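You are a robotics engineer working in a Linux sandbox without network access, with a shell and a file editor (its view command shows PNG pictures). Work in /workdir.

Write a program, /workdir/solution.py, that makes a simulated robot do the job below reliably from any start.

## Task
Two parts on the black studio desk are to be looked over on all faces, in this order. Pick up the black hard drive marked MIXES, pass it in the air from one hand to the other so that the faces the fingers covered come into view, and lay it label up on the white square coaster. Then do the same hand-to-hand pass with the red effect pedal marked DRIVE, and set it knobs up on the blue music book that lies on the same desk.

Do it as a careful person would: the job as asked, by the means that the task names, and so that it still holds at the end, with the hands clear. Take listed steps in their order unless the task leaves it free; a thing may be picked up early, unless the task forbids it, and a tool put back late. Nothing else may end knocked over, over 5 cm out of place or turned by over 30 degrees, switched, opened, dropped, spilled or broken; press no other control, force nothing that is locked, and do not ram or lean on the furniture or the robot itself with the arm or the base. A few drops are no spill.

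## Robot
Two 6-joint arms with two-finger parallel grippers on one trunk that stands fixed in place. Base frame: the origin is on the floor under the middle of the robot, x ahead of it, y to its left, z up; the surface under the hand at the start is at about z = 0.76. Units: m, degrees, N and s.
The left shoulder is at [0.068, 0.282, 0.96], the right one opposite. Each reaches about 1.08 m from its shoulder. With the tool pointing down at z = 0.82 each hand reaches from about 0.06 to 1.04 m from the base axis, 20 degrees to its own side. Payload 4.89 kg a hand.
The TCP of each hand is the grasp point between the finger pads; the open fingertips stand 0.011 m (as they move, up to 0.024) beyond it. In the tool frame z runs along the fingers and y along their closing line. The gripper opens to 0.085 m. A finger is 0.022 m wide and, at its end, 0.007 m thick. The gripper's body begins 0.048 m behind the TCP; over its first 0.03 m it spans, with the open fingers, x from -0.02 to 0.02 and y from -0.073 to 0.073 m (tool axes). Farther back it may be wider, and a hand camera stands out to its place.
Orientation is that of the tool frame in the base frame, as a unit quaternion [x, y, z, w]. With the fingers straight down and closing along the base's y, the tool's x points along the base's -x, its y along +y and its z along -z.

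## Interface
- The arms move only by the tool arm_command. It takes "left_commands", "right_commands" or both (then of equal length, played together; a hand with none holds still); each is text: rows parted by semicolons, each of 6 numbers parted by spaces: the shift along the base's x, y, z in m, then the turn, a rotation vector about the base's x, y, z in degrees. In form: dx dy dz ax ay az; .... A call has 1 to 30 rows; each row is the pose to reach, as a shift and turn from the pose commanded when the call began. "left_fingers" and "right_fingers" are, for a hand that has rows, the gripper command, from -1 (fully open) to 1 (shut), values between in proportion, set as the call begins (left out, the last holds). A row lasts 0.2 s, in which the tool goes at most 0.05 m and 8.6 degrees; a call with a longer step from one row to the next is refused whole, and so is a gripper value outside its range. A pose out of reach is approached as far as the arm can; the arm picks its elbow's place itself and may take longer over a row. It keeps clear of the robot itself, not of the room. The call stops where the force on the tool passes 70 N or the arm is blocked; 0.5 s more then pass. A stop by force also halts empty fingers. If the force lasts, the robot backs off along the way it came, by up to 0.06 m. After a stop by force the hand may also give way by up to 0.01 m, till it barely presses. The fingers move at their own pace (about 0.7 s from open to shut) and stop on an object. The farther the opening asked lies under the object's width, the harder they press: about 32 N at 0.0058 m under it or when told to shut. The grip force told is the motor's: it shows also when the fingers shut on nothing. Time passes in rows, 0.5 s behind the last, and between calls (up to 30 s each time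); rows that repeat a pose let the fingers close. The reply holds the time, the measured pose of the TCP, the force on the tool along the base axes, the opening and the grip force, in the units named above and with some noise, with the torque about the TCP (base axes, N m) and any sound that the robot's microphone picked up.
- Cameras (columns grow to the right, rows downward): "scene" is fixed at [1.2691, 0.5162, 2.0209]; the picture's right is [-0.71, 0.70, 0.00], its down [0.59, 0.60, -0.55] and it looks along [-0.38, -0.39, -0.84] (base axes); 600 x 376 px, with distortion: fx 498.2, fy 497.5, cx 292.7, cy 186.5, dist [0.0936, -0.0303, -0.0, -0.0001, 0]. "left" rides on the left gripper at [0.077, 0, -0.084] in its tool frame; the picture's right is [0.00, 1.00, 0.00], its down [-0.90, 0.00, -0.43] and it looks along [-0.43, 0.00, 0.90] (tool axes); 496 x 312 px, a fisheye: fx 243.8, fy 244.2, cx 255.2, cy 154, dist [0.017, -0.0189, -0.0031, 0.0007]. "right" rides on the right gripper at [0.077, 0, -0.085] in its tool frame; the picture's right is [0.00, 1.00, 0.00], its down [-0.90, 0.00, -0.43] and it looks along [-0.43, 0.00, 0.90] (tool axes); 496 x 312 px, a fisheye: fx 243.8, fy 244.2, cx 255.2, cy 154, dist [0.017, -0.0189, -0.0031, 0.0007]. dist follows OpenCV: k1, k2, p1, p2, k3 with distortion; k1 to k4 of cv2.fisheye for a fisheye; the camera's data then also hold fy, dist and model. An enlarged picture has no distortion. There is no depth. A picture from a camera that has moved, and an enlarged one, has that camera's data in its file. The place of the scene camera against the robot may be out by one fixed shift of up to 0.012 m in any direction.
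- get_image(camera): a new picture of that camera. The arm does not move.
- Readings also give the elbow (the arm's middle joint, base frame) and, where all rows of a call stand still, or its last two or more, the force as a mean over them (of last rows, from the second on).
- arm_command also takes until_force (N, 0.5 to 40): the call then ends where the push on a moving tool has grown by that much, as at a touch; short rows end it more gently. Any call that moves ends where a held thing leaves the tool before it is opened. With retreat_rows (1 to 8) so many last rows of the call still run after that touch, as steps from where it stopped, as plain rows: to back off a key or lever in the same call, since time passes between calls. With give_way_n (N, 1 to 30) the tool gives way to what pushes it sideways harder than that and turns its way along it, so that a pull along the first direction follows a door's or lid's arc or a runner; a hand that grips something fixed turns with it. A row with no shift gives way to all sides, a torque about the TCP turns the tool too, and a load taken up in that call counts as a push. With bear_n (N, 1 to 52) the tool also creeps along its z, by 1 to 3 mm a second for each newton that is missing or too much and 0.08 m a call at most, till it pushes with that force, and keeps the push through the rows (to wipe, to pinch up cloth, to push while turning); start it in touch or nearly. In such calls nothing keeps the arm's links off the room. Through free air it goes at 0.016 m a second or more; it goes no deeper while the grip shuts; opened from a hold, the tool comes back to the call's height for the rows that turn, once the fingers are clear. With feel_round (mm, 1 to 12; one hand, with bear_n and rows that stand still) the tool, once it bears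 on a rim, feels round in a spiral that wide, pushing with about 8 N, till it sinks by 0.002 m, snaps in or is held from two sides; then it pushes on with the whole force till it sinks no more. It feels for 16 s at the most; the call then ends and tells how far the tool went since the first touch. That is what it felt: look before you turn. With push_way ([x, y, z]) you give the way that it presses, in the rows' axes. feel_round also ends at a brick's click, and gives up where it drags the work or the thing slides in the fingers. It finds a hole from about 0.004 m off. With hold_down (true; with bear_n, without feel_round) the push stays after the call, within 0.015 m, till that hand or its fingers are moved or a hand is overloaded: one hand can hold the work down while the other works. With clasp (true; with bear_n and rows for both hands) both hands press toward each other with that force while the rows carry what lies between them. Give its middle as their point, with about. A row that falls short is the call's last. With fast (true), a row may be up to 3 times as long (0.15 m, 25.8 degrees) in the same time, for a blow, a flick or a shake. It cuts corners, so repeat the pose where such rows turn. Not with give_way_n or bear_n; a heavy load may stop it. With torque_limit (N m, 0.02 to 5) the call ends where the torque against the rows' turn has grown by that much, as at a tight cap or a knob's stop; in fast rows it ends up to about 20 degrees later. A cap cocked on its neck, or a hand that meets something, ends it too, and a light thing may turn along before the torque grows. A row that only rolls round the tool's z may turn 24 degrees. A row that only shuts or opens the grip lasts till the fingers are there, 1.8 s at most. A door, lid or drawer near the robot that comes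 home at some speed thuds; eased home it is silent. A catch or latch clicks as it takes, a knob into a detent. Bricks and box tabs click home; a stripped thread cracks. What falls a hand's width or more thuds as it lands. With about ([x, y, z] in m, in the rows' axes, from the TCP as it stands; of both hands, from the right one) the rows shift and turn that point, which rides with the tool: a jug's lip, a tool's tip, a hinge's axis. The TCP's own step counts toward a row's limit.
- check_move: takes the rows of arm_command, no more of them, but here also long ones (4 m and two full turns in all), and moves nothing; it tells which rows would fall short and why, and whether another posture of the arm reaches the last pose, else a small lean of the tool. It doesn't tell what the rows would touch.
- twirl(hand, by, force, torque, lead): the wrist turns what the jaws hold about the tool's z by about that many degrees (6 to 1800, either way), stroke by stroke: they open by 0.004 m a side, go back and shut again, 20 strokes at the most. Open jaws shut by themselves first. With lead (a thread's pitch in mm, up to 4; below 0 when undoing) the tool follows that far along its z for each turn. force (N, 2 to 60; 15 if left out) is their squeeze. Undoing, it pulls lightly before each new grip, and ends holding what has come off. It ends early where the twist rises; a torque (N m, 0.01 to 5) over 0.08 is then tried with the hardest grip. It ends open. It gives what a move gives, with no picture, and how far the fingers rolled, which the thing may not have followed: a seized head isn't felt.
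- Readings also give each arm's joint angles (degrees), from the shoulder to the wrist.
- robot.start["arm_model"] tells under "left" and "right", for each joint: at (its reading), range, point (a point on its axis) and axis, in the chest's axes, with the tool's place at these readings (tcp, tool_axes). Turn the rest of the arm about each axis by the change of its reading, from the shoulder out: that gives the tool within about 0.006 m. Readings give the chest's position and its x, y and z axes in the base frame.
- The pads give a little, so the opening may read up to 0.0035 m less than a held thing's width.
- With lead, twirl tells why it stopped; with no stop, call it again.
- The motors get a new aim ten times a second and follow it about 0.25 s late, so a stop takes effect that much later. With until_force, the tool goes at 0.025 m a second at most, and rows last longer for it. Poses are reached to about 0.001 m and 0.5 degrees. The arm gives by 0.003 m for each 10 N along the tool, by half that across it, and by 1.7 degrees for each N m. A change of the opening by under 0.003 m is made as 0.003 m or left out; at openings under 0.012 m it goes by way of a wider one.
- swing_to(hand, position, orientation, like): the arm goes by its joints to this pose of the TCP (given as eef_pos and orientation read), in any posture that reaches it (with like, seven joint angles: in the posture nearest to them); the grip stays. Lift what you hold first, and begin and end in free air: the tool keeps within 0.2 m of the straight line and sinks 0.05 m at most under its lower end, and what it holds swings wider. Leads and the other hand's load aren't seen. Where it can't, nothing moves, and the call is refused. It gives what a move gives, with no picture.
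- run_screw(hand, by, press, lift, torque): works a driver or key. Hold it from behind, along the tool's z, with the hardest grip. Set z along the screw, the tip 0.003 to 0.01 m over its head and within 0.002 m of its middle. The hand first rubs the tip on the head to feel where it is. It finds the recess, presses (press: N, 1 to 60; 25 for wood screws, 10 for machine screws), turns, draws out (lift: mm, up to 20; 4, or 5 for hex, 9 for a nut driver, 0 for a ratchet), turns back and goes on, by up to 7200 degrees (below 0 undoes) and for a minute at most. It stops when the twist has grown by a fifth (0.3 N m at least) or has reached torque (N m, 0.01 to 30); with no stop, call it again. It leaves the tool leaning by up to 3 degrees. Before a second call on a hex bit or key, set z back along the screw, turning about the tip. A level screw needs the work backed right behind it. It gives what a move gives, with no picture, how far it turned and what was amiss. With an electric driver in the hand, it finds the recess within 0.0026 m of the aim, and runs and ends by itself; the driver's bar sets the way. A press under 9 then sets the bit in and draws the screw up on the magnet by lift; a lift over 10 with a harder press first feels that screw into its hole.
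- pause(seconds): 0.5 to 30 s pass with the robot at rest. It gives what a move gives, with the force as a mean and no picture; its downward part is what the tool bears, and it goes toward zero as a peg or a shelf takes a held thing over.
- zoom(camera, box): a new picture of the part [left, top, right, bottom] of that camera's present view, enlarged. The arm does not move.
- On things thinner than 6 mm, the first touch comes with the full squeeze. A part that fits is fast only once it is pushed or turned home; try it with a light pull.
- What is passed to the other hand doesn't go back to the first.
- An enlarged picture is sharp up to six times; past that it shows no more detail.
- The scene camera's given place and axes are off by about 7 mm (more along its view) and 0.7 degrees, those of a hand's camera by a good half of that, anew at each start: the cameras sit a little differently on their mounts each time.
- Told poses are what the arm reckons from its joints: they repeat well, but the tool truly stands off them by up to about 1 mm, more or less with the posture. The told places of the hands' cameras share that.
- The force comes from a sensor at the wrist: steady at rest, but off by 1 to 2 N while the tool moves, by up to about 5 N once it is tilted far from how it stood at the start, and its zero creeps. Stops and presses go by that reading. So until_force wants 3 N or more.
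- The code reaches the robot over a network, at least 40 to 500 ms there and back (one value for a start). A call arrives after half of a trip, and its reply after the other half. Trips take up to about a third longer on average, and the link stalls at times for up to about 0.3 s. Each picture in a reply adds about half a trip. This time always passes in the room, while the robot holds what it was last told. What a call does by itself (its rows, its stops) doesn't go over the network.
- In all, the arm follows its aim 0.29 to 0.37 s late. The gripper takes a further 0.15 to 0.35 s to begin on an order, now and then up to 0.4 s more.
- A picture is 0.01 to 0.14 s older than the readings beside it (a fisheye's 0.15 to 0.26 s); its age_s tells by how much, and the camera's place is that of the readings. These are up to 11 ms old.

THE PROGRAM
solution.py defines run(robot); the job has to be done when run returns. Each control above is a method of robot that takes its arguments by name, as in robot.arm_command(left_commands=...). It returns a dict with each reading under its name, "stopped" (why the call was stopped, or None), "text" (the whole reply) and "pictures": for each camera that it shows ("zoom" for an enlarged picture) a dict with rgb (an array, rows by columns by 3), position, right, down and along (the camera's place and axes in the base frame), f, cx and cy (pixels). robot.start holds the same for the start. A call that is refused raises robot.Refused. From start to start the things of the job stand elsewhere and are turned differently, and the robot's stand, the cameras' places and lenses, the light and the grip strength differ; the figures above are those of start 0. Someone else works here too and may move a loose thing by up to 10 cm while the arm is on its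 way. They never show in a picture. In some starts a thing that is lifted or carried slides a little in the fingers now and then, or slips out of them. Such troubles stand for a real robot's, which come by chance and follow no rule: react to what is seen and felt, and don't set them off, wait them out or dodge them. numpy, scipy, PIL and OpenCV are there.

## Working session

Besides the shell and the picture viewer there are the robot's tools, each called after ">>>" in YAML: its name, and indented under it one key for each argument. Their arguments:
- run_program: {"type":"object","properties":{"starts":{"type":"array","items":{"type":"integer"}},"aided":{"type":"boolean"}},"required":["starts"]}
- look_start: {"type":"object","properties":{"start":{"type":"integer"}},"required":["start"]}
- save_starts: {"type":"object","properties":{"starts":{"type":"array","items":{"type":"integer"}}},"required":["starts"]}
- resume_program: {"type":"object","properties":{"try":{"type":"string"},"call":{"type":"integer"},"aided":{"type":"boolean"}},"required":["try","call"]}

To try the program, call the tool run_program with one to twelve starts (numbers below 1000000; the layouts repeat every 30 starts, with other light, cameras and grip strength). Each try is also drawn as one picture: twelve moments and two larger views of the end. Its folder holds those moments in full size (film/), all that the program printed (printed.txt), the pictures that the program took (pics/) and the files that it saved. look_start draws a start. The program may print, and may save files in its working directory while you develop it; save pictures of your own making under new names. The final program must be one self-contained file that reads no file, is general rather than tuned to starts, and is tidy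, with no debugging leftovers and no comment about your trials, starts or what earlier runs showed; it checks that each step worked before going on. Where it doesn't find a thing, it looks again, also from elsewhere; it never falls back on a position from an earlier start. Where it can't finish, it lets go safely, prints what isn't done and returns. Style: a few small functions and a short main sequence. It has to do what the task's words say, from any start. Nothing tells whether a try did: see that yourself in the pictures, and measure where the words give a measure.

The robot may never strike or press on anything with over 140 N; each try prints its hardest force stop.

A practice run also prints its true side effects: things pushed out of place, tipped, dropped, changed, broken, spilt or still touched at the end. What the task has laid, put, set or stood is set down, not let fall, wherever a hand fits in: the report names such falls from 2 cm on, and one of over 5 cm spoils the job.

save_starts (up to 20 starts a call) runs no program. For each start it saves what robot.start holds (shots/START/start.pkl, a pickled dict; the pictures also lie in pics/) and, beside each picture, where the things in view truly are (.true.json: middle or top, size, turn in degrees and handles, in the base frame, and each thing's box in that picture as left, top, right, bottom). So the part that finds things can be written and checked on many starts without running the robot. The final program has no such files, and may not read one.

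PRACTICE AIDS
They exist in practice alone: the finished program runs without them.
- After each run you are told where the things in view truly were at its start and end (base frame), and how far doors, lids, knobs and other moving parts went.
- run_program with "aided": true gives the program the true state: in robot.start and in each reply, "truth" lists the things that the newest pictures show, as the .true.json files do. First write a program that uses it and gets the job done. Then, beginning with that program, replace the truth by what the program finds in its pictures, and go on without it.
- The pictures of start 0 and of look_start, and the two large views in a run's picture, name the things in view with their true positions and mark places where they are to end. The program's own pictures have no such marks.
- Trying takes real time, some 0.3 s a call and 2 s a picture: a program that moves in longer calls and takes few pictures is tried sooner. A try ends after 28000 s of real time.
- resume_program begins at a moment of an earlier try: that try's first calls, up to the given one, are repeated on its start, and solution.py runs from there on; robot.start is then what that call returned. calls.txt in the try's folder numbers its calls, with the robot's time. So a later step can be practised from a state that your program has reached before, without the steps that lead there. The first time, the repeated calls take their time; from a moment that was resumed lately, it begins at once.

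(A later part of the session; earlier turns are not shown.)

```bash
cd /workdir && cat dev/p4_act.py dev/p5_dev.py
```

```text
# ---------------------------------------------------------------- the robot

class Setback(Exception):
    """A step did not work out; the hands are cleared and the job goes on from what is seen."""


def upright(x, y, z, yaw=0):
    """A tool pose with the fingers straight down."""
    return shift(x, y, z) @ turn(z=yaw) @ turn(y=180)


def parking(hand):
    return upright(0.43, 0.46 * SIDE[hand], 1.02)


class Cell:
    """The robot with its latest readings, what it holds and what it knows of the desk."""

    def __init__(self, robot):
        self.robot, self.readings = robot, robot.start
        self.desk = Desk()
        self.mounts = {hand: np.eye(4) for hand in SIDE}
        self.holds = {}

    def pose(self, hand):
        return tool_pose(self.readings, hand)

    def opening(self, hand):
        return self.readings[hand + '_gripper_width']

    def play(self, paths, openings=None, **limits):
        """Run the hands along their rows together. Tells why they were stopped, or None."""
        orders = {hand + '_fingers': float(np.clip(1 - 2 * opening / FULL_OPENING, -1, 1))
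                  for hand, opening in (openings or {}).items()}
        count = max(map(len, paths.values()))
        for first in range(0, count, 30):
            for hand, path in paths.items():
                start = self.pose(hand)
                rows = (path + path[-1:] * count)[first:min(first + 30, count)]
                orders[hand + '_commands'] = ';'.join(
                    ' '.join(f'{value:.5f}' for value in [*row[:3, 3] - start[:3, 3], *turn_between(start, row)]) for row in rows)
            self.readings = self.robot.arm_command(**orders, **limits)
            if self.readings['stopped']:
                break
        return self.readings['stopped']

    def move(self, paths, openings=None):
        """Move through free air and make sure of arriving with whatever is held."""
        stopped = self.play({hand: path + path[-1:] for hand, path in paths.items()}, openings)
        self.check_holds()
        for hand, path in paths.items():
            if stopped or norm(self.pose(hand)[:3, 3] - path[-1][:3, 3]) > 0.008 or norm(turn_between(self.pose(hand), path[-1])) > 4:
                raise Setback(f'the {hand} hand did not arrive: {stopped}')

    def way(self, hand, end, start=None):
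        path = route(self.desk, hand, self.pose(hand) if start is None else start, end, self.holds.get(hand))
        if path is None:
            raise Setback(f'no way for the {hand} hand')
        return path

    def travel(self, ends, openings=None):
        self.move({hand: self.way(hand, end) for hand, end in ends.items()}, openings)

    def creep(self, hand, path, force=8):
        """Go slowly until the path's end or a touch. Tells how far short the hand stopped."""
        self.play({hand: path}, until_force=force)
        self.check_holds()
        return norm(self.pose(hand)[:3, 3] - path[-1][:3, 3])

    def line(self, hand, end, step=0.006):
        return glide(self.pose(hand), end, step)

    def set_fingers(self, hand, opening):
        self.play({hand: [self.pose(hand)]}, {hand: opening})

    def grip(self, hand, hold):
        self.set_fingers(hand, grip_width(hold) - 0.015)
        self.holds[hand] = hold
        self.check_holds()

    def release(self, hand, opening):
        del self.holds[hand]
        self.set_fingers(hand, opening)

    def check_holds(self):
        lost = {hand: hold for hand, hold in self.holds.items() if abs(self.opening(hand) - grip_width(hold)) > 0.006
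                or 'left the tool' in (self.readings['stopped'] or '') and len(self.holds) == 1}
        for hand, hold in lost.items():
            del self.holds[hand]
            self.desk.poses[hold.part] = self.desk.resting(hold.part, self.pose(hand) @ inv(hold.grip))
        if lost:
            raise Setback(f'the {hold.part.name} is not in the {hand} hand')

    def views(self, hands):
        self.readings = self.robot.pause(seconds=0.5)
        self.check_holds()
        return [view_of(hand, self.robot.get_image(camera=hand)['pictures'][hand], self.mounts[hand], self.readings)
                for hand in hands]

    def look(self, hand, things=THINGS):
        """Note where a new picture shows the things, and tell which it shows from steeply enough."""
        view, seen = self.views([hand])[0], set()
        for thing in things:
            sighting = sight(thing, view, self.desk)
            if sighting and apart(sighting.pose, view.camera) < 1.4 * (view.camera[2, 3] - DESK):
                pose, before = sighting.pose, self.desk.poses.get(thing, sighting.pose)
                self.desk.poses[thing] = pose @ turn(z=180 * (swing(yaw_of(pose), yaw_of(before)) > 90))
                seen.add(thing)
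        return seen


# ---------------------------------------------------------------- steps

def lookout(hand, x, y, yaw=0):
    """A pose high over a spot on the desk, or as near to it as the arm gets at ease."""
    base = np.array([0.06, 0.42 * SIDE[hand]])
    way = np.array([x - 0.03, y]) - base
    return upright(*base + way * min(1, 0.8 / norm(way)), 1.03, yaw)


def survey(cell):
    """Look at the desk from several sides to find the things, the desk's edge and the cameras' seats."""
    views = [view_of(hand, cell.robot.start['pictures'][hand], np.eye(4), cell.robot.start) for hand in SIDE]
    for yaw, x in ((0, 0.78), (65, 0.72), (-65, 0.72)):
        cell.travel({'left': lookout('left', x, 0.2, yaw), 'right': lookout('right', x, -0.3, yaw)})
        views += cell.views(SIDE)
    sightings = [sighting for view in views for thing in THINGS if (sighting := sight(thing, view, cell.desk))]
    if {sighting.view.hand for sighting in sightings} != set(SIDE):
        raise Setback('a hand camera shows none of the things')
    cell.mounts, cell.desk.poses = calibrate(sightings)
    views = [view._replace(camera=view.camera @ cell.mounts[view.hand]) for view in views]
    cell.desk.edge = front_edge(views, cell.desk.poses.values())
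    return True


def find(cell, *things):
    """Look for things where they were last seen, and then all along the desk."""
    seen = set()
    for thing in things:
        last = [cell.desk.poses[thing][:2, 3]] if thing in cell.desk.poses else []
        spots = [(*spot, yaw) for spot in last for yaw in (0, 50)]
        spots += [(cell.desk.edge + depth, y, 0) for depth in (0.12, 0.24) for y in (0.35, 0.1, -0.15, -0.45)]
        while thing not in seen:
            if not spots:
                raise Setback(f'the {thing.name} is not to be seen')
            x, y, yaw = spots.pop(0)
            hand = nearer_hand(y)
            cell.travel({OTHER[hand]: parking(OTHER[hand]), hand: lookout(hand, x, y, yaw)}, {hand: FULL_OPENING})
            seen |= cell.look(hand)


def nearer_hand(y):
    return 'left' if y > 0 else 'right'


def straddle(cell, hand, hold):
    """Lower the open fingers round a part, looking again on the way down."""
    part, desk = hold.part, cell.desk
    planned = desk.poses[part]
    cell.travel({hand: HOVER @ planned @ hold.grip}, {hand: approach_opening(part)})
    for height in (part.height + 0.01, 0):
        seen, pose = cell.look(hand), desk.poses[part]
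        if part not in seen or apart(pose, planned) > 0.015 or swing(yaw_of(pose), yaw_of(planned)) > 8:
            raise Setback(f'the {part.name} is no longer where it was')
        goal = pose @ hold.grip
        if desk.gap(goal, hand_points(approach_opening(part)), part) < 0:
            raise Setback(f'there is no room for the fingers at the {part.name}')
        above = shift(z=cell.pose(hand)[2, 3] - goal[2, 3]) @ goal
        if cell.creep(hand, cell.line(hand, above) + [above] + glide(above, shift(z=height) @ goal, 0.005)) > 0.004:
            raise Setback(f'the fingers met something on the way down to the {part.name}')


def push_closer(cell, hand, hold, distance):
    """Slide a part sideways between open fingers, without taking hold of it."""
    part = hold.part
    cell.travel({OTHER[hand]: parking(OTHER[hand])})
    straddle(cell, hand, hold)
    pose = cell.desk.poses[part]
    slack = pose[:3, 1] * np.sign(distance) * (approach_opening(part) - part.size[1]) / 2
    cell.creep(hand, cell.line(hand, shift(*slack) @ pose @ shift(y=distance) @ hold.grip), force=15)
    centred = shift(*-slack) @ cell.pose(hand)
    cell.desk.poses[part] = centred @ inv(hold.grip)
    cell.move({hand: cell.line(hand, centred) + [centred] + glide(centred, HOVER @ centred, 0.02)})


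def choose_pass(cell, part, place):
    """Plan the pass, first pushing the part nearer if it lies too far from the hand that should begin."""
    desk = cell.desk
    cost, plan = plan_pass(desk, part, desk.poses[part], place)
    if cost > 4:
        hand = nearer_hand(desk.poses[part][1, 3])
        push_cost, hold, distance = plan_push(desk, hand, part, place)
        if push_cost + 1.5 < cost:
            push_closer(cell, hand, hold, distance)
            find(cell, part)
            _, plan = plan_pass(desk, part, desk.poses[part], place)
    if plan is None:
        raise Setback(f'no pass of the {part.name} is within reach')
    return plan


def pick_and_pass(cell, plan):
    """Pick the part up by its long sides and let the other hand take it by top and bottom."""
    giver, first, second, meeting = plan
    taker, take = OTHER[giver], meeting @ second.grip
    waiting = frame(take[:3, :3], parking(taker)[:3, 3] + (0.06, 0, -0.05))
    cell.travel({giver: parking(giver), taker: waiting}, {taker: grip_width(second) + 0.04})
    straddle(cell, giver, first)
    cell.grip(giver, first)
    carry = cell.way(giver, meeting @ first.grip)
    approach = cell.way(taker, take @ shift(z=-0.1)) + glide(take @ shift(z=-0.1), take @ shift(z=-0.035), 0.025)
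    cell.move({giver: carry, taker: [cell.pose(taker)] * max(0, len(carry) + 5 - len(approach)) + approach})
    if cell.creep(taker, cell.line(taker, cell.pose(giver) @ inv(first.grip) @ second.grip), force=6) > 0.008:
        raise Setback(f'the {taker} hand met the {first.part.name} on its way in')
    cell.grip(taker, second)
    cell.release(giver, approach_opening(first.part))
    cell.check_holds()
    return taker


def pick_again(cell, hand, part, place):
    """Take up by its long sides a part that has changed hands but does not yet lie right."""
    pose = cell.desk.poses[part]
    holds = [hold for _, hold, _ in sorted(side_holds(cell.desk, hand, part, pose, 0), key=lambda option: option[0])
             if landing(cell.desk, hand, pose @ hold.grip, hold, place) is not None]
    if not holds:
        return False
    cell.travel({OTHER[hand]: parking(OTHER[hand])})
    straddle(cell, hand, holds[0])
    cell.grip(hand, holds[0])
    return True


def carry_to(cell, hand, place):
    """Bring the held part over its place while the other hand leaves; tells the pose to set it down in."""
    hold, other = cell.holds[hand], OTHER[hand]
    leave = cell.line(other, cell.pose(other) @ shift(z=-0.07 * abs(hold.side)), 0.025)
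    wait, leave = [cell.pose(hand)] * (len(leave) + 1), leave + cell.way(other, parking(other), leave[-1])
    for _ in range(3):
        aimed_at, pose = cell.desk.poses[place], landing(cell.desk, hand, cell.pose(hand), hold, place)
        if pose is None:
            raise Setback(f'the {hand} hand cannot reach the {place.name}')
        cell.move({other: leave, hand: wait + cell.way(hand, shift(z=CARRY_GAP) @ tool_at(pose, hold))})
        cell.look(hand, [place])
        if apart(cell.desk.poses[place], aimed_at) < 0.006:
            return pose
        wait, leave = [], leave[-1:]
    raise Setback(f'the {place.name} does not stay in one place')


def set_down(cell, hand, pose):
    """Lower the held part until it touches, let it settle flat and draw the hand away."""
    hold = cell.holds[hand]
    near, beyond = (shift(z=z) @ tool_at(pose, hold) for z in (0.012, -0.01))
    cell.creep(hand, cell.line(hand, near, 0.005) + glide(near, beyond, 0.002), force=4)
    cell.desk.poses[hold.part] = pose
    if hold.side:
        cell.release(hand, grip_width(hold) + 0.015)
        cell.set_fingers(hand, grip_width(hold) + 0.04)
        tips = carried(cell.pose(hand), hand_points(cell.opening(hand)))
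        low = shift(z=pose[2, 3] + 0.002 - tips[:, 2].min()) @ cell.pose(hand)
        out = shift(*0.03 * hold.side * pose[:3, 1]) @ low
        cell.move({hand: cell.line(hand, low, 0.003) + glide(low, out, 0.004) + glide(out, out @ shift(z=-0.04), 0.015)})
    else:
        cell.release(hand, approach_opening(hold.part))
    cell.move({hand: cell.line(hand, HOVER @ cell.pose(hand), 0.02)})


def clear_hands(cell):
    """Draw empty hands back, set down what is still held, and park."""
    if len(cell.holds) == 2:
        taker = next(hand for hand, hold in cell.holds.items() if hold.side)
        cell.release(taker, cell.opening(taker) + 0.02)
    for hand in sorted(SIDE, key=lambda hand: hand in cell.holds):
        if hand in cell.holds:
            hold = cell.holds[hand]
            pose = cell.desk.resting(hold.part, cell.pose(hand) @ inv(hold.grip))
            cell.travel({hand: shift(z=CARRY_GAP) @ tool_at(pose, hold)})
            set_down(cell, hand, pose)
        cell.set_fingers(hand, cell.opening(hand) + 0.02)
        back = cell.pose(hand) @ shift(z=-0.06 * (cell.pose(hand)[2, 3] < DESK + 0.15))
        cell.move({hand: cell.line(hand, back, 0.02) + cell.way(hand, parking(hand), back)})
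    return True


class Job:
    """One part's way to its place, and how far it has got."""

    def __init__(self, part, place):
        self.part, self.place = part, place
        self.taker, self.laid, self.done = None, False, False

    def step(self, cell):
        """Look, then do what is still missing. Tells whether nothing was."""
        part, place = self.part, self.place
        self.done = False
        find(cell, part, place)
        self.done = self.laid and apart(cell.desk.poses[part], cell.desk.poses[place]) < 0.012
        if not self.done:
            self.laid = False
            if not (self.taker and pick_again(cell, self.taker, part, place)):
                self.taker = pick_and_pass(cell, choose_pass(cell, part, place))
            set_down(cell, self.taker, carry_to(cell, self.taker, place))
            self.laid = True
        return self.done


def persist(cell, step, tries):
    """Repeat a step until it tells that it is done, clearing the hands after each setback."""
    upset = False
    for _ in range(tries):
        try:
            if upset:
                clear_hands(cell)
            upset = False
            if step(cell):
                return True
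        except (Setback, cell.robot.Refused) as setback:
            print(f'Setback: {setback}.')
            upset = True
    return False


def run(robot):
    cell = Cell(robot)
    drive, pedal = Job(DRIVE, COASTER), Job(PEDAL, BOOK)
    if persist(cell, survey, 3):
        for job in (drive, pedal, drive):    # the drive gets a last look, to see that it still lies right
            if not persist(cell, job.step, 16):
                break
    persist(cell, clear_hands, 3)
    for job in (drive, pedal):
        print(f'{"Done" if job.done else "Not done"}: passing the {job.part.name} and setting it on the {job.place.name}.')


# ---- development only
import time as _time, traceback as _tb, inspect as _inspect
class _Spy:
    def __init__(s, robot):
        s._r = robot; s.start = robot.start; s.Refused = robot.Refused; s.n = 0; s.f = open('trace.txt', 'w')
    def __getattr__(s, name):
        fn = getattr(s._r, name)
        def call(**kw):
            who = '>'.join(f.function for f in reversed(_inspect.stack(0)[1:]) if f.function in globals() and f.function not in ('run', '_run', 'persist') or f.function in ('creep', 'grip', 'release', 'look'))
            try:
                L = fn(**kw)
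            except Exception as e:
                s.f.write('REFUSED %s %s %s\n' % (who, e, kw)); s.f.flush(); raise
            s.n += 1
            o = '%d %s ' % (s.n, who)
            if 'left_eef_pos' in L:
                o += 't=%.1f ' % L['clock']
                for h in SIDE:
                    if h + '_commands' in kw:
                        o += '| %s n=%d %s w=%.4f g=%.0f F=%s ' % (h[0], kw[h + '_commands'].count(';') + 1, np.round(L[h + '_eef_pos'], 4).tolist(), L[h + '_gripper_width'], L[h + '_grip_force'], np.round(L[h + '_wrist_force']).astype(int).tolist())
                if L['stopped']: o += 'STOP ' + L['stopped'][:90]
                x = [l for l in L['text'].split('\n') if l and not l.startswith(('left', 'right', 'chest', 'clock'))]
                if x and not L['stopped']: o += 'EXTRA ' + ' '.join(x)[:150]
            else:
                o += name + ' ' + str(kw)
            for t in L.get('truth', []):
                if t['name'] in ('hard drive', 'effect pedal', 'blank coaster', 'music book'):
                    k = (t['centre'], t['yaw'], t['tilt'])
                    if _T.get(t['name']) != k: o += '\n      TRUE %s %s' % (t['name'], k)
                    _T[t['name']] = k
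            s.f.write(o + '\n'); s.f.flush()
            return L
        return call
_T = {}
_run = run
def _note(name, fmt):
    g = globals()[name]
    def w(*a, **k):
        r = g(*a, **k)
        t = fmt(r, *a)
        if t: _S.f.write('   # %s\n' % t)
        return r
    globals()[name] = w
_note('sight', lambda r, th, v, d: r and 'saw %s %s %.4f %.4f z%.3f yaw %.1f share %.2f' % (th.name, v.hand[0], *r.pose[:3, 3], yaw_of(r.pose), r.share))
_note('front_edge', lambda r, *a: 'edge %.3f' % r)
_note('calibrate', lambda r, s: 'mounts %d %s' % (len(s), {h: (np.round(m[:3, 3] * 1000, 1).tolist(), np.round(turn_between(np.eye(4), m), 2).tolist()) for h, m in r[0].items()}))
_note('choose_pass', lambda p, *a: 'plan giver %s lean %.0f meet %s' % (p.giver, np.degrees(np.arccos(-p.first.grip[2, 2])), np.round(p.meeting[:3, 3], 3)))
def run(robot):
    global _S, print
    _S = _Spy(robot)
    _p = print
    def print(*a):
        _p('[%d]' % _S.n, *a); _S.f.write('!! %s\n' % ' '.join(map(str, a)))
    try:
        _run(_S)
    finally:
        _S.f.close()
```

```bash
cd /workdir && cat dev/p2_vis.py; cat dev/t_plan.py dev/lay.py; ls runs
```

```text
# ---------------------------------------------------------------- the things and how they look

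def redness(rgb):
    return np.maximum(0.15, (rgb[..., 0] - rgb[..., 1:].max(-1)) / (rgb[..., 0] + 40))


def blueness(rgb):
    return np.maximum(0.0, (rgb[..., 2] - rgb[..., 0]) / (rgb[..., 2] + 40))


def whiteness(rgb):
    """Brightness, left unknown on red and blue so that lettering there shows no edge."""
    return np.where(np.maximum(redness(rgb), blueness(rgb)) > 0.4, np.nan, rgb.max(-1) / 255)


# A thing's frame lies in the middle of its underside, x along its length. `size` is its body and
# `height` includes knobs. `mark` is the box, flush with the body's top, that shows `tone`; the
# thing counts as seen when the share `enough` of that box's outline is.
Thing = namedtuple('Thing', 'name size height mark tone enough')
COASTER = Thing('coaster', (0.095, 0.095, 0.004), 0.004, (0.095, 0.095, 0.0001), whiteness, 0.65)
BOOK = Thing('music book', (0.220, 0.190, 0.008), 0.008, (0.220, 0.190, 0.0001), blueness, 0.6)
DRIVE = Thing('hard drive', (0.110, 0.078, 0.015), 0.015, (0.061, 0.0225, 0.0001), whiteness, 0.85)
PEDAL = Thing('effect pedal', (0.115, 0.066, 0.036), 0.050, (0.115, 0.066, 0.036), redness, 0.6)
THINGS = (COASTER, BOOK, DRIVE, PEDAL)


# ---------------------------------------------------------------- vision

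View = namedtuple('View', 'hand picture camera tool opening')
Sighting = namedtuple('Sighting', 'thing view pose rays share')
BOX = lattice((-0.5, 0.5), (-0.5, 0.5), (-1, 0))
BOX_EDGES = np.array([(i, j) for i, j in itertools.combinations(range(8), 2) if i ^ j in (1, 2, 4)])
DESK_GRID = 0.003


def view_of(hand, picture, mount, readings):
    axes = np.column_stack([picture['right'], picture['down'], picture['along']])
    return View(hand, picture, frame(axes, picture['position']) @ mount,
                tool_pose(readings, hand), readings[hand + '_gripper_width'])


def meets_pad(view, rays):
    """Which rays end on the pale edges of the hand's own finger pads."""
    camera = inv(view.tool) @ view.camera
    ways = rays @ camera[:3, :3].T
    spots = camera[:3, 3] + ways * (camera[0, 3] - 0.011) / np.maximum(-ways[..., :1], 1e-6)
    return (spots[..., 2] < fingertip(view.opening) + 0.005) & (abs(abs(spots[..., 1]) - view.opening / 2 - 0.004) < 0.009)


def sample(view, image, rays):
    """The fisheye image's values along rays given in the camera's axes; NaN where it shows nothing."""
    picture, k = view.picture, view.picture['dist']
    off_axis = np.hypot(rays[..., 0], rays[..., 1]) + 1e-12
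    angle = np.arctan2(off_axis, rays[..., 2])
    scale = angle * np.polyval([k[3], k[2], k[1], k[0], 1], angle ** 2) / off_axis
    column = np.where((angle > 0.95) | meets_pad(view, rays), -9, picture['cx'] + picture['f'] * rays[..., 0] * scale)
    row = picture['cy'] + picture['fy'] * rays[..., 1] * scale
    return cv2.remap(image.astype('f4'), column.astype('f4'), row.astype('f4'), cv2.INTER_LINEAR,
                     borderMode=cv2.BORDER_CONSTANT, borderValue=np.nan)


def outline(thing, pose, camera):
    """The ends and outward normals, in camera axes, of the edges that bound the thing's mark."""
    corners = carried(inv(camera) @ pose, BOX * thing.mark + (0, 0, thing.size[2]))
    starts, ends = corners[BOX_EDGES.T]
    normals = np.cross(starts, ends)
    normals /= -(norm(normals, axis=1) * np.sign(normals @ corners.mean(0)))[:, None]
    bounding = (normals @ corners.T).max(1) < 1e-9
    return starts[bounding], ends[bounding], normals[bounding]


def edge_rays(thing, pose, view, tone, reach):
    """Rays to where the tone falls off within `reach` pixels of the expected outline."""
    spots, outwards = [], []
    for start, end, normal in zip(*outline(thing, pose, view.camera)):
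        length = norm(end - start)
        for along in np.arange(0.005, length - 0.004, 0.003):
            spots.append(start + (end - start) * along / length)
            outwards.append(normal / view.picture['f'])
    spots, outwards = spots / norm(spots, axis=1, keepdims=True), np.array(outwards)
    steps = np.linspace(reach, -reach, 10 * reach + 1)
    rise = np.maximum.accumulate(sample(view, tone, spots[:, None] + outwards[:, None] * steps[:, None]), axis=1)
    outside, inside = rise[:, :1], rise[:, -1:]
    edge = reach - 0.2 * ((rise < (outside + inside) / 2).sum(1, keepdims=True) - 0.5)
    rays = spots + outwards * edge
    return rays[(inside > 1.3 * outside + 0.12)[:, 0]], len(spots)


def misses(thing, pose, view, rays):
    """How many pixels each ray passes outside the outline."""
    return (rays @ outline(thing, pose, view.camera)[2].T).max(1) * view.picture['f']


def slid(pose, by):
    return pose @ shift(by[0] / 1000, by[1] / 1000) @ turn(z=by[2])


def refine(thing, pose, view, tone):
    """Slide a guessed pose over the desk until its outline lies on the picture's edges."""
    for reach in (14, 8, 4):
        rays, spots = edge_rays(thing, pose, view, tone, reach)
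        if len(rays) < spots / 4:
            return Sighting(thing, view, pose, rays, 0.0)
        fit = least_squares(lambda p: np.r_[misses(thing, slid(pose, p), view, rays) - np.tanh(p[3]), p[:3] / 30, p[3]],
                            np.zeros(4), loss='cauchy', f_scale=reach / 5, xtol=1e-3, ftol=1e-3)
        pose = slid(pose, fit.x)
    return Sighting(thing, view, pose, rays, (abs(fit.fun[:-4]) < 1.2).sum() / spots)


def guesses(thing, view, tone):
    """The few poses on the desk at which a rectangle of the mark's size is best outlined."""
    x, y = np.mgrid[0.45:1.1:DESK_GRID, -0.8:0.65:DESK_GRID]
    points = np.dstack([x, y, np.full_like(x, DESK + thing.size[2])])
    slope = np.array(np.gradient(cv2.GaussianBlur(sample(view, tone, carried(inv(view.camera), points)), (3, 3), 0)))
    slope = np.nan_to_num(slope / (norm(slope, axis=0) + 0.04))
    inflow = -np.gradient(slope[0], axis=0) - np.gradient(slope[1], axis=1)
    half = np.array(thing.mark[:2]) / DESK_GRID / 2
    span = np.arange(-int(norm(half)) - 1, int(norm(half)) + 2)
    yaws, scores = range(0, 180, 5), []
    for yaw in yaws:
        local = abs(lattice(span, span) @ turn(z=yaw)[:2, :2])
        shape = np.clip(half + 0.5 - local, 0, 1).prod(1).reshape(len(span), -1)
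        scores.append(cv2.filter2D(inflow, -1, shape.astype('f4')))
    best, best_yaw = np.max(scores, axis=0), np.argmax(scores, axis=0)
    for _ in range(3):
        at = np.unravel_index(best.argmax(), best.shape)
        yield shift(x[at], y[at], DESK) @ turn(z=yaws[best_yaw[at]])
        best[np.hypot(x - x[at], y - y[at]) < thing.mark[1] / 2] = -np.inf


def sight(thing, view, desk):
    """Where the view shows the thing, or None. Where it was last seen, it may be partly covered."""
    tone = thing.tone(view.picture['rgb'].astype('f4'))
    known = [desk.poses[thing]] if thing in desk.poses else []
    found = max((refine(thing, desk.resting(thing, guess), view, tone) for guess in [*known, *guesses(thing, view, tone)]),
                key=lambda sighting: sighting.share)
    in_place = known and apart(found.pose, known[0]) < 0.015
    return found if found.share >= (0.6 * thing.enough if in_place else thing.enough) else None


def calibrate(sightings):
    """The corrections to each camera's seat, and the things' poses, with which all sightings agree best."""
    best = {sighting.thing: sighting.pose for sighting in sorted(sightings, key=lambda sighting: sighting.share)}

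    def unpack(p):
        own = dict(zip(best, p[12:].reshape(-1, 4)))
        return ({hand: shift(*m[:3] * 0.003) @ turn(*m[3:] * 0.3) for hand, m in zip(SIDE, p[:12].reshape(2, 6))},
                {thing: slid(best[thing], own[thing]) for thing in best}, {thing: own[thing][3] for thing in best})

    def disagreement(p):
        mounts, poses, blur = unpack(p)
        return np.concatenate([p[:12]] + [
            misses(thing, poses[thing], view._replace(camera=view.camera @ mounts[view.hand]), rays) - blur[thing]
            for thing, view, _, rays, _ in sightings])

    values = np.zeros(12 + 4 * len(best))
    for loss in ('soft_l1', 'cauchy'):
        values = least_squares(disagreement, values, loss=loss, f_scale=0.7, ftol=1e-4).x
    return unpack(values)[:2]


def front_edge(views, poses):
    """The x of the desk's front edge: the strongest line across the views just short of the things."""
    nearest = min(pose[0, 3] for pose in poses)
    x, y = np.mgrid[nearest - 0.2:nearest + 0.01:DESK_GRID, -0.3:0.2:DESK_GRID]
    points = np.dstack([x, y, np.full_like(x, DESK)])
    colours = np.hstack([np.dstack([sample(view, view.picture['rgb'][..., c], carried(inv(view.camera), points))
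                                    for c in range(3)]) for view in views])
    change = norm(np.log((colours[2:] + 10) / (colours[:-2] + 10)), axis=-1)
    return x[1 + np.ma.median(np.ma.masked_invalid(change), axis=1).argmax(), 0]

import time,sys
from lay import *
exec(open('p1_geo.py').read()+open('p2_vis.py').read()+open('p3_plan.py').read())
NAME={'hard drive':(DRIVE,0),'blank coaster':(COASTER,0),'effect pedal':(PEDAL,90),'music book':(BOOK,0)}
def desk_of(s):
    T=truth(s); d=Desk(); d.edge=edge(s)
    for n,(th,off) in NAME.items(): d.poses[th]=shift(*T[n]['centre'][:2],DESK)@turn(z=T[n]['yaw']+off)
    return d
if __name__=='__main__':
  for s in range(30):
    d=desk_of(s); o='%2d e%.2f'%(s,d.edge); t0=time.time()
    for part,place in ((DRIVE,COASTER),(PEDAL,BOOK)):
        c,p=plan_pass(d,part,d.poses[part],place)
        if p:
            lean=np.degrees(np.arccos(-p.first.grip[2,2])); tk=p.meeting@p.second.grip
            L=landing(d,OTHER[p.giver],tk,p.second,place); lt=L@tipping(part,p.second.side)@p.second.grip
            o+=' | %5.1f %s lean%2.0f y%+.2f z%.3f turn%4.0f head%4.0f lay%4.0f'%(c,p.giver[0],lean,p.meeting[1,3],p.meeting[2,3]-DESK,swing(yaw_of(p.meeting),yaw_of(d.poses[part])),np.degrees(np.arctan2(tk[1,2],tk[0,2])),np.degrees(np.arctan2(lt[1,2],lt[0,2])))
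        else: o+=' |  none'+' '*50
        d.poses[part]=shift(z=place.height)@d.poses[place]
    print(o,'%.1fs'%(time.time()-t0))
import json,numpy as np
EDGE={}
def truth(s):
    T={}
    for c in ['scene','left','right']:
        for t in json.load(open(f'/workdir/shots/{s}/pics/000_{c}.true.json'))['things']: T.setdefault(t['name'],t)
    return T
def edge(s):
    T=truth(s)
    for n,x0 in (('keyboard enter button',0.841),('keyboard space button',0.866),('mixer delete button',0.757),('desk microphone',0.69)):
        if n in T: return round(0.56+T[n]['centre'][0]-x0,2)
    return {4:0.66,12:0.71,19:0.71,22:0.61}[s]
003_start0
004_start0
005_start0
006_start0
006_start1
006_start10
006_start11
006_start3
006_start5
006_start6
006_start9
007_start10
008_start0
008_start1
008_start12
008_start13
008_start3
008_start6
```

```bash
cd /workdir && ls runs/008_start3 runs/008_start3/film; cut -c1-250 runs/008_start3/trace.txt | grep -v "# saw" | sed -n 40,130p
```

```text
runs/008_start3:
calls.txt
film
film.png
pics
printed.txt
solution.py
trace.txt

runs/008_start3/film:
00_0s.png
01_35s.png
02_60s.png
03_86s.png
04_110s.png
05_143s.png
06_184s.png
07_231s.png
08_290s.png
09_362s.png
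10_452s.png
11_538s.png
      TRUE hard drive ([0.747, 0.295, 0.819], -116.0, 32)
30 carry_to>look t=70.1 
31 carry_to>look get_image {'camera': 'left'}
32 set_down>creep t=73.9 | l n=16 [0.7218, 0.3311, 0.8149] w=0.0149 g=20 F=[2, 1, 2] STOP stopped in row 13 (left hand): the force on the tool changed by as much as was asked; the 
      TRUE hard drive ([0.746, 0.295, 0.791], -117.0, 32)
33 set_down>release t=75.4 | l n=1 [0.7218, 0.331, 0.8149] w=0.0295 g=0 F=[2, 1, 1] 
      TRUE hard drive ([0.744, 0.297, 0.788], -117.0, 26)
34 set_down t=77.0 | l n=1 [0.7219, 0.331, 0.8147] w=0.0548 g=0 F=[2, 1, 1] 
      TRUE hard drive ([0.74, 0.299, 0.783], -116.0, 17)
35 set_down t=80.9 | l n=15 [0.667, 0.3629, 0.8274] w=0.0548 g=0 F=[2, 1, 2] 
      TRUE hard drive ([0.737, 0.302, 0.771], -114.0, 0)
36 set_down t=83.0 | l n=6 [0.6672, 0.3629, 0.9279] w=0.0548 g=0 F=[2, 1, 1] 
37 find t=86.5 | l n=13 [0.7061, 0.3015, 1.0305] w=0.0852 g=0 F=[0, 0, -1] | r n=13 [0.4298, -0.4601, 1.0204] w=0.0852 g=0 F=[0, 0, 0] 
38 find>look t=87.6 
39 find>look get_image {'camera': 'left'}
40 find t=90.5 | l n=2 [0.7039, 0.3047, 1.0292] w=0.0852 g=0 F=[1, 0, 0] | r n=2 [0.4299, -0.46, 1.0203] w=0.0852 g=0 F=[0, 0, 0] 
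41 find>look t=91.7 
42 find>look get_image {'camera': 'left'}
43 find t=95.8 | l n=8 [0.7041, 0.3045, 1.0303] w=0.0852 g=0 F=[0, 0, 0] | r n=8 [0.4297, -0.46, 1.0191] w=0.0852 g=0 F=[0, 0, 0] 
44 find>look t=97.0 
45 find>look get_image {'camera': 'left'}
46 find t=102.8 | l n=16 [0.4294, 0.4598, 1.0199] w=0.0852 g=0 F=[1, 0, 0] | r n=16 [0.7464, -0.059, 1.0307] w=0.0852 g=0 F=[0, 0, 0] 
47 find>look t=104.0 
48 find>look get_image {'camera': 'right'}
   # plan giver left lean 15 meet [ 0.709 -0.047  0.807]
49 pick_and_pass t=109.8 | l n=15 [0.4305, 0.4601, 1.0199] w=0.0852 g=0 F=[1, 0, 0] | r n=15 [0.4899, -0.4603, 0.9702] w=0.0764 g=0 F=[-4, 2, 0] 
50 pick_and_pass>straddle t=114.5 | l n=19 [0.7745, -0.0322, 0.8913] w=0.0804 g=0 F=[1, 0, 0] 
51 pick_and_pass>straddle>look t=115.7 
52 pick_and_pass>straddle>look get_image {'camera': 'left'}
53 pick_and_pass>straddle>creep t=120.3 | l n=10 [0.775, -0.0349, 0.8523] w=0.0804 g=0 F=[1, 0, 0] 
54 pick_and_pass>straddle>look t=121.5 
55 pick_and_pass>straddle>look get_image {'camera': 'left'}
56 pick_and_pass>straddle>creep t=127.2 | l n=15 [0.7739, -0.0339, 0.7916] w=0.0804 g=0 F=[1, -1, 0] 
57 pick_and_pass>grip t=128.8 | l n=1 [0.7739, -0.0339, 0.7916] w=0.0660 g=20 F=[0, -1, 1] 
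      TRUE effect pedal ([0.776, -0.061, 0.785], 3.0, 0)
58 pick_and_pass t=132.7 | l n=15 [0.7093, -0.0151, 0.8346] w=0.0660 g=20 F=[1, -1, -2] | r n=15 [0.6743, -0.0879, 0.8594] w=0.0764 g=0 F=[-4, 1, -1] 
      TRUE effect pedal ([0.72, -0.04, 0.829], 30.0, 32)
59 pick_and_pass>creep t=135.0 | r n=6 [0.7004, -0.0735, 0.8414] w=0.0764 g=0 F=[-5, 1, 0] 
      TRUE effect pedal ([0.72, -0.041, 0.829], 30.0, 32)
60 pick_and_pass>grip t=136.8 | r n=1 [0.7004, -0.0734, 0.8414] w=0.0360 g=20 F=[-4, 1, 0] 
61 pick_and_pass>release t=138.3 | l n=1 [0.7094, -0.0152, 0.8346] w=0.0796 g=0 F=[1, -1, 1] 
62 carry_to t=141.6 | l n=20 [0.5697, 0.2539, 0.9604] w=0.0796 g=0 F=[1, 0, 0] | r n=20 [0.7164, -0.2838, 0.8501] w=0.0208 g=0 F=[-4, 2, 0] STOP stopped in row 12 (right hand): the held thing left the tool; the commanded pose is now th
      TRUE effect pedal ([0.769, -0.134, 0.793], -143.0, 90)
!! Setback: the effect pedal is not in the right hand.
63 clear_hands t=143.0 | l n=1 [0.5698, 0.2539, 0.9603] w=0.0852 g=0 F=[2, 0, 0] 
64 clear_hands t=145.9 | l n=10 [0.4295, 0.4596, 1.0203] w=0.0852 g=0 F=[1, 0, 0] 
65 clear_hands t=147.4 | r n=1 [0.7166, -0.2837, 0.8502] w=0.0408 g=0 F=[-4, 2, -1] 
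66 clear_hands t=151.7 | r n=17 [0.4292, -0.4596, 1.0203] w=0.0408 g=0 F=[0, 0, 0] 
67 find t=154.7 | l n=11 [0.4304, 0.4605, 1.0192] w=0.0852 g=0 F=[1, 0, 0] | r n=11 [0.6953, -0.2578, 1.03] w=0.0852 g=0 F=[0, 0, 0] 
68 find>look t=155.9 
69 find>look get_image {'camera': 'right'}
70 find t=160.0 | l n=8 [0.4299, 0.4598, 1.0205] w=0.0852 g=0 F=[1, 0, 0] | r n=8 [0.6953, -0.258, 1.03] w=0.0852 g=0 F=[-1, 0, 0] 
71 find>look t=161.2 
72 find>look get_image {'camera': 'right'}
73 find t=165.9 | l n=11 [0.6685, 0.3501, 1.0298] w=0.0852 g=0 F=[0, 0, 0] | r n=11 [0.4288, -0.4598, 1.0195] w=0.0852 g=0 F=[0, 0, 0] 
74 find>look t=167.2 
75 find>look get_image {'camera': 'left'}
76 find t=171.6 | l n=9 [0.6695, 0.0999, 1.0302] w=0.0852 g=0 F=[1, 0, 0] | r n=9 [0.4305, -0.4606, 1.0207] w=0.0852 g=0 F=[0, 0, 0] 
77 find>look t=172.8 
78 find>look get_image {'camera': 'left'}
79 find t=178.3 | l n=14 [0.4304, 0.4594, 1.0196] w=0.0852 g=0 F=[1, 0, 0] | r n=14 [0.6693, -0.15, 1.0292] w=0.0852 g=0 F=[-1, 0, 0] 
80 find>look t=179.5 
81 find>look get_image {'camera': 'right'}
82 find t=184.1 | l n=10 [0.4299, 0.4605, 1.0204] w=0.0852 g=0 F=[1, 0, 0] | r n=10 [0.6693, -0.4505, 1.0305] w=0.0852 g=0 F=[-1, 0, 0] 
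83 find>look t=185.3 
84 find>look get_image {'camera': 'right'}
85 pick_again t=188.4 | l n=2 [0.4299, 0.4605, 1.0205] w=0.0852 g=0 F=[1, 0, 0] 
86 pick_again>straddle t=191.7 | r n=12 [0.7766, -0.1246, 0.8894] w=0.0804 g=0 F=[-1, 0, 0] 
87 pick_again>straddle>look t=192.8 
88 pick_again>straddle>look get_image {'camera': 'right'}
!! Setback: the effect pedal is no longer where it was.
89 clear_hands t=195.5 | l n=1 [0.4299, 0.4605, 1.0205] w=0.0852 g=0 F=[1, 0, 0] 
90 clear_hands t=197.0 | l n=3 [0.4299, 0.4602, 1.0196] w=0.0852 g=0 F=[0, 0, 0] 
91 clear_hands t=198.5 | r n=1 [0.7767, -0.125, 0.8894] w=0.0852 g=0 F=[-1, 0, 0] 
92 clear_hands t=203.2 | r n=19 [0.4299, -0.4597, 1.0198] w=0.0852 g=0 F=[-1, 1, 0] 
93 find t=207.0 | l n=15 [0.4294, 0.4605, 1.0197] w=0.0852 g=0 F=[1, 0, 0] | r n=15 [0.7471, -0.1249, 1.0299] w=0.0852 g=0 F=[-1, 0, 0] 
94 find>look t=208.2 
95 find>look get_image {'camera': 'right'}
96 pick_again t=211.4 | l n=2 [0.4302, 0.4598, 1.0197] w=0.0852 g=0 F=[1, 0, 0] 
97 pick_again>straddle t=214.1 | r n=9 [0.776, -0.1291, 0.89] w=0.0804 g=0 F=[-1, 0, 0] 
98 pick_again>straddle>look t=215.3 
99 pick_again>straddle>look get_image {'camera': 'right'}
!! Setback: the effect pedal is no longer where it was.
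100 clear_hands t=218.1 | l n=1 [0.4302, 0.4598, 1.0197] w=0.0852 g=0 F=[1, 0, 0] 
101 clear_hands t=219.6 | l n=3 [0.4303, 0.4594, 1.0209] w=0.0852 g=0 F=[0, 0, 0] 
102 clear_hands t=221.0 | r n=1 [0.7759, -0.129, 0.8901] w=0.0852 g=0 F=[0, 0, 0] 
103 clear_hands t=225.5 | r n=18 [0.4303, -0.4601, 1.0202] w=0.0852 g=0 F=[0, 0, 0] 
104 find t=229.4 | l n=15 [0.4301, 0.4602, 1.0196] w=0.0852 g=0 F=[1, 0, 1] | r n=15 [0.7458, -0.1284, 1.0295] w=0.0852 g=0 F=[-1, 0, 0] 
105 find>look t=230.6 
106 find>look get_image {'camera': 'right'}
107 pick_again t=233.7 | l n=2 [0.4296, 0.4592, 1.0197] w=0.0852 g=0 F=[1, 0, 0] 
```

```bash
cd /workdir && ls runs/008_start3/pics | head -40; grep -n "saw effect" runs/008_start3/trace.txt | tail -30 | head -14; cat runs/008_start3/printed.txt | head -30; cat mont.py
```

```text
000_left.json
000_left.png
000_right.json
000_right.png
000_scene.json
000_scene.png
003_left.json
003_left.png
004_right.json
004_right.png
008_left.json
008_left.png
009_right.json
009_right.png
013_left.json
013_left.png
014_right.json
014_right.png
018_left.json
018_left.png
024_right.json
024_right.png
028_right.json
028_right.png
040_left.json
040_left.png
051_left.json
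051_left.png
055_left.json
055_left.png
059_left.json
059_left.png
063_right.json
063_right.png
069_left.json
069_left.png
072_left.json
072_left.png
090_right.json
090_right.png
23:   # saw effect pedal l 0.7784 -0.0608 z0.760 yaw 92.5 share 0.94
25:   # saw effect pedal r 0.7702 -0.0593 z0.760 yaw 92.4 share 0.91
30:   # saw effect pedal r 0.7738 -0.0651 z0.760 yaw 92.6 share 0.93
33:   # saw effect pedal l 0.7755 -0.0619 z0.760 yaw 92.6 share 0.94
43:   # saw effect pedal l 0.7753 -0.0586 z0.760 yaw 92.4 share 0.37
83:   # saw effect pedal l 0.7758 -0.0595 z0.760 yaw 92.7 share 0.95
88:   # saw effect pedal l 0.7759 -0.0593 z0.760 yaw 92.7 share 0.95
100:   # saw effect pedal r 0.7765 -0.0611 z0.760 yaw 92.5 share 0.95
107:   # saw effect pedal l 0.7759 -0.0626 z0.760 yaw 92.6 share 0.95
112:   # saw effect pedal l 0.7754 -0.0633 z0.760 yaw 92.6 share 0.97
156:   # saw effect pedal r 0.7770 -0.1248 z0.760 yaw 119.9 share 0.73
171:   # saw effect pedal r 0.7759 -0.1290 z0.760 yaw 120.8 share 0.47
186:   # saw effect pedal r 0.7758 -0.1286 z0.760 yaw 120.6 share 0.48
192:   # saw effect pedal r 0.7713 -0.1335 z0.760 yaw 120.4 share 0.37
[62] Setback: the effect pedal is not in the right hand.
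[88] Setback: the effect pedal is no longer where it was.
[99] Setback: the effect pedal is no longer where it was.
[113] Setback: the effect pedal is no longer where it was.
[124] Setback: the effect pedal is no longer where it was.
[135] Setback: the effect pedal is no longer where it was.
[146] Setback: the effect pedal is no longer where it was.
[157] Setback: the effect pedal is no longer where it was.
[168] Setback: the effect pedal is no longer where it was.
[182] Setback: the effect pedal is no longer where it was.
[196] Setback: the effect pedal is no longer where it was.
[210] Setback: the effect pedal is no longer where it was.
[221] Setback: the effect pedal is no longer where it was.
[232] Setback: the effect pedal is no longer where it was.
[243] Setback: the effect pedal is no longer where it was.
[257] Setback: the effect pedal is no longer where it was.
[261] Done: passing the hard drive and setting it on the coaster.
[261] Not done: passing the effect pedal and setting it on the music book.
import sys,cv2,numpy as np
def mont(files,out,cols=3,h=None,label=True):
    ims=[cv2.imread(f) if isinstance(f,str) else f for f in files]
    if h: ims=[cv2.resize(i,(int(i.shape[1]*h/i.shape[0]),h),interpolation=cv2.INTER_AREA if i.shape[0]>h else cv2.INTER_CUBIC) for i in ims]
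    H=max(i.shape[0] for i in ims); W=max(i.shape[1] for i in ims)
    rows=(len(ims)+cols-1)//cols
    o=np.zeros((rows*H,cols*W,3),np.uint8)
    for k,i in enumerate(ims):
        r,c=divmod(k,cols); o[r*H:r*H+i.shape[0],c*W:c*W+i.shape[1]]=i
        if label and isinstance(files[k],str): cv2.putText(o,files[k].split('/')[-1][:-4],(c*W+4,r*H+14),0,0.45,(0,255,255),1)
    cv2.imwrite(out,o)
if __name__=='__main__':
    mont(sys.argv[4:],sys.argv[1],int(sys.argv[2]),int(sys.argv[3]) or None)
```

View /workdir/runs/008_start3/film.png

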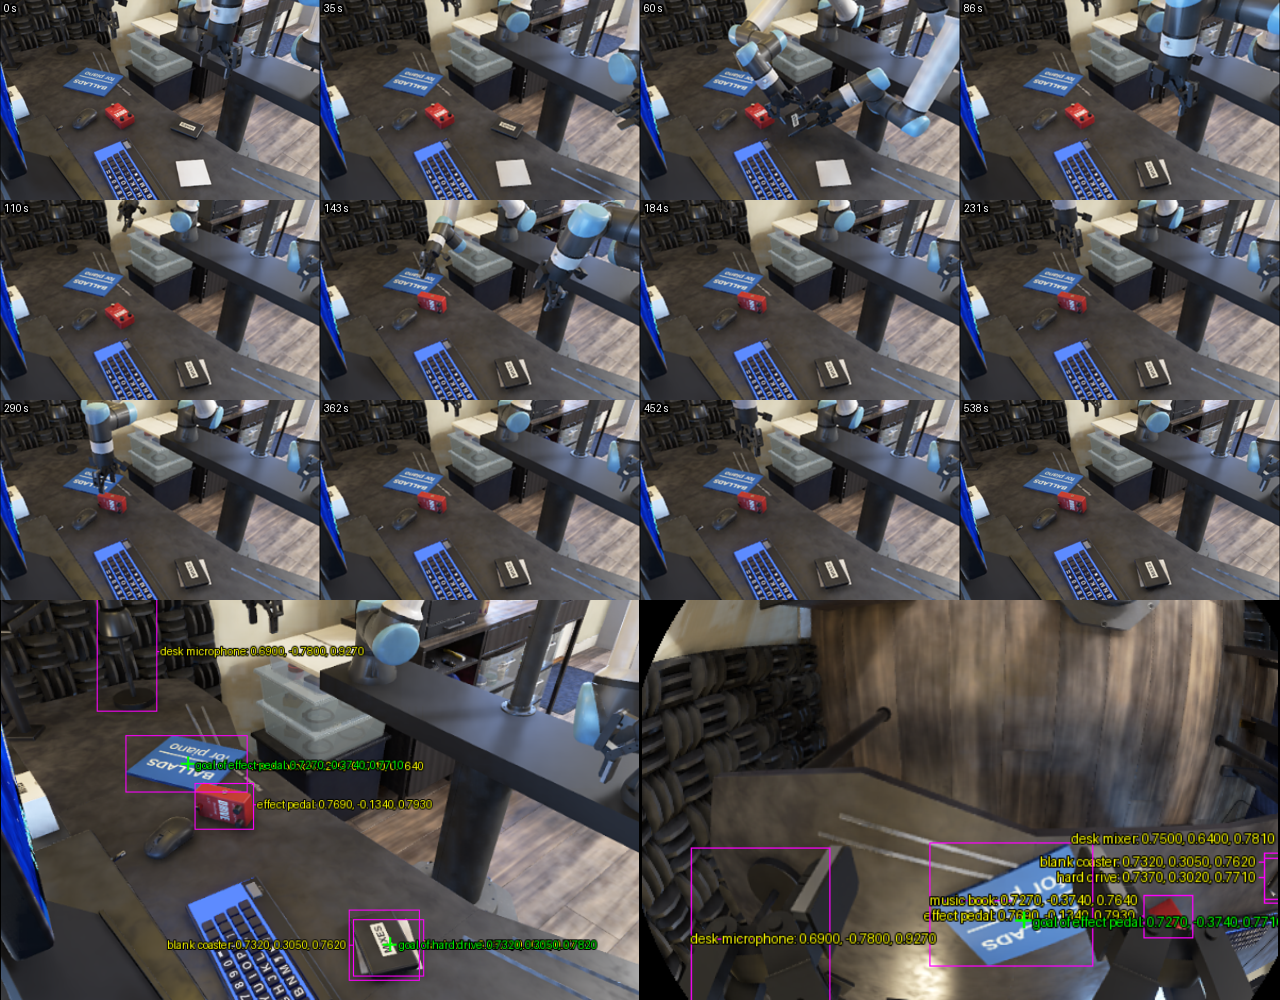

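```bash
cd /workdir && ls runs/008_start3/pics/*.png | sed -n 18,40p | tr '\n' ' '; echo; grep -h -B2 -A1 "left the tool" runs/00[678]*/trace.txt | grep -v "# saw" | cut -c1-210 | grep -E "left the tool|TRUE|STOP" | sed -e 's/| [lr] n=/|n=/g' | head -50
```

```text
runs/008_start3/pics/069_left.png runs/008_start3/pics/072_left.png runs/008_start3/pics/090_right.png runs/008_start3/pics/094_right.png runs/008_start3/pics/097_left.png runs/008_start3/pics/101_left.png runs/008_start3/pics/104_right.png runs/008_start3/pics/108_right.png runs/008_start3/pics/112_right.png runs/008_start3/pics/121_right.png runs/008_start3/pics/125_right.png runs/008_start3/pics/134_right.png runs/008_start3/pics/138_right.png runs/008_start3/pics/142_right.png runs/008_start3/pics/150_right.png runs/008_start3/pics/154_right.png runs/008_start3/pics/162_right.png runs/008_start3/pics/166_right.png runs/008_start3/pics/174_right.png runs/008_start3/pics/179_right.png runs/008_start3/pics/187_right.png runs/008_start3/pics/191_right.png runs/008_start3/pics/199_right.png 
66 pick_and_pass t=161.0 |n=19 [0.6722, 0.0015, 0.835] w=0.0512 g=0 F=[0, 0, 0] |n=19 [0.5658, -0.2767, 0.9336] w=0.0765 g=0 F=[2, 0, 0] STOP stopped in row 8 (left hand): the held thing left the tool; th
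      TRUE effect pedal ([0.674, -0.031, 0.785], -95.0, 0)
      TRUE hard drive ([0.739, -0.075, 0.768], 139.0, 0)
25 pick_and_pass t=59.0 |n=21 [0.5827, 0.1992, 0.9223] w=0.0552 g=0 F=[2, 1, -1] |n=21 [0.7008, -0.0772, 0.8282] w=0.0633 g=0 F=[0, 1, 1] STOP stopped in row 13 (right hand): the held thing left the tool;
      TRUE hard drive ([0.73, -0.046, 0.767], 179.0, 0)
62 carry_to t=141.6 |n=20 [0.5697, 0.2539, 0.9604] w=0.0796 g=0 F=[1, 0, 0] |n=20 [0.7164, -0.2838, 0.8501] w=0.0208 g=0 F=[-4, 2, 0] STOP stopped in row 12 (right hand): the held thing left the tool; the
      TRUE effect pedal ([0.769, -0.134, 0.793], -143.0, 90)
      TRUE hard drive ([0.746, 0.122, 0.768], -106.0, 0)
25 pick_and_pass t=50.0 |n=15 [0.5363, 0.3341, 0.9412] w=0.0552 g=0 F=[-2, -2, -1] |n=15 [0.7155, 0.0491, 0.8281] w=0.0632 g=0 F=[0, 0, 0] STOP stopped in row 5 (right hand): the held thing left the tool;
      TRUE hard drive ([0.744, 0.119, 0.767], -110.0, 0)
      TRUE hard drive ([0.687, 0.194, 0.768], -110.0, 0)
56 pick_and_pass t=124.8 |n=14 [0.5383, 0.3488, 0.9395] w=0.0552 g=0 F=[-2, -2, -1] |n=14 [0.6921, 0.1122, 0.8257] w=0.0632 g=0 F=[0, 0, 1] STOP stopped in row 4 (right hand): the held thing left the tool
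      TRUE hard drive ([0.687, 0.191, 0.767], -110.0, 0)
      TRUE hard drive ([0.709, 0.093, 0.817], -120.0, 33)
77 carry_to t=173.8 |n=21 [0.6412, 0.3168, 0.843] w=0.0000 g=17 F=[-2, -2, -1] |n=21 [0.6103, -0.1572, 0.9363] w=0.0852 g=0 F=[1, 0, 0] STOP stopped in row 10 (left hand): the held thing left the tool; th
      TRUE hard drive ([0.703, 0.211, 0.767], -95.0, 0)
      TRUE effect pedal ([0.636, -0.086, 0.785], 52.0, 0)
115 pick_and_pass t=250.6 |n=15 [0.6975, -0.014, 0.835] w=0.0512 g=0 F=[0, -2, 1] |n=15 [0.5924, -0.2431, 0.9199] w=0.0764 g=0 F=[1, 1, 0] STOP stopped in row 8 (left hand): the held thing left the tool; 
      TRUE effect pedal ([0.682, -0.056, 0.785], 36.0, 0)
      TRUE effect pedal ([0.681, -0.057, 0.785], 37.0, 0)
132 pick_and_pass t=289.4 |n=15 [0.7006, -0.0175, 0.8407] w=0.0512 g=0 F=[0, -1, 0] |n=15 [0.5555, -0.2933, 0.9339] w=0.0764 g=0 F=[0, 1, 0] STOP stopped in row 6 (left hand): the held thing left the tool
      TRUE effect pedal ([0.685, -0.052, 0.785], 33.0, 0)
```

```bash
cd /workdir && P=runs/008_start3/pics; python3 mont.py my/m.png 3 0 $(ls $P/*_right.png $P/*_left.png | sort | sed -n 17,28p)
```

```text
(no output)
```

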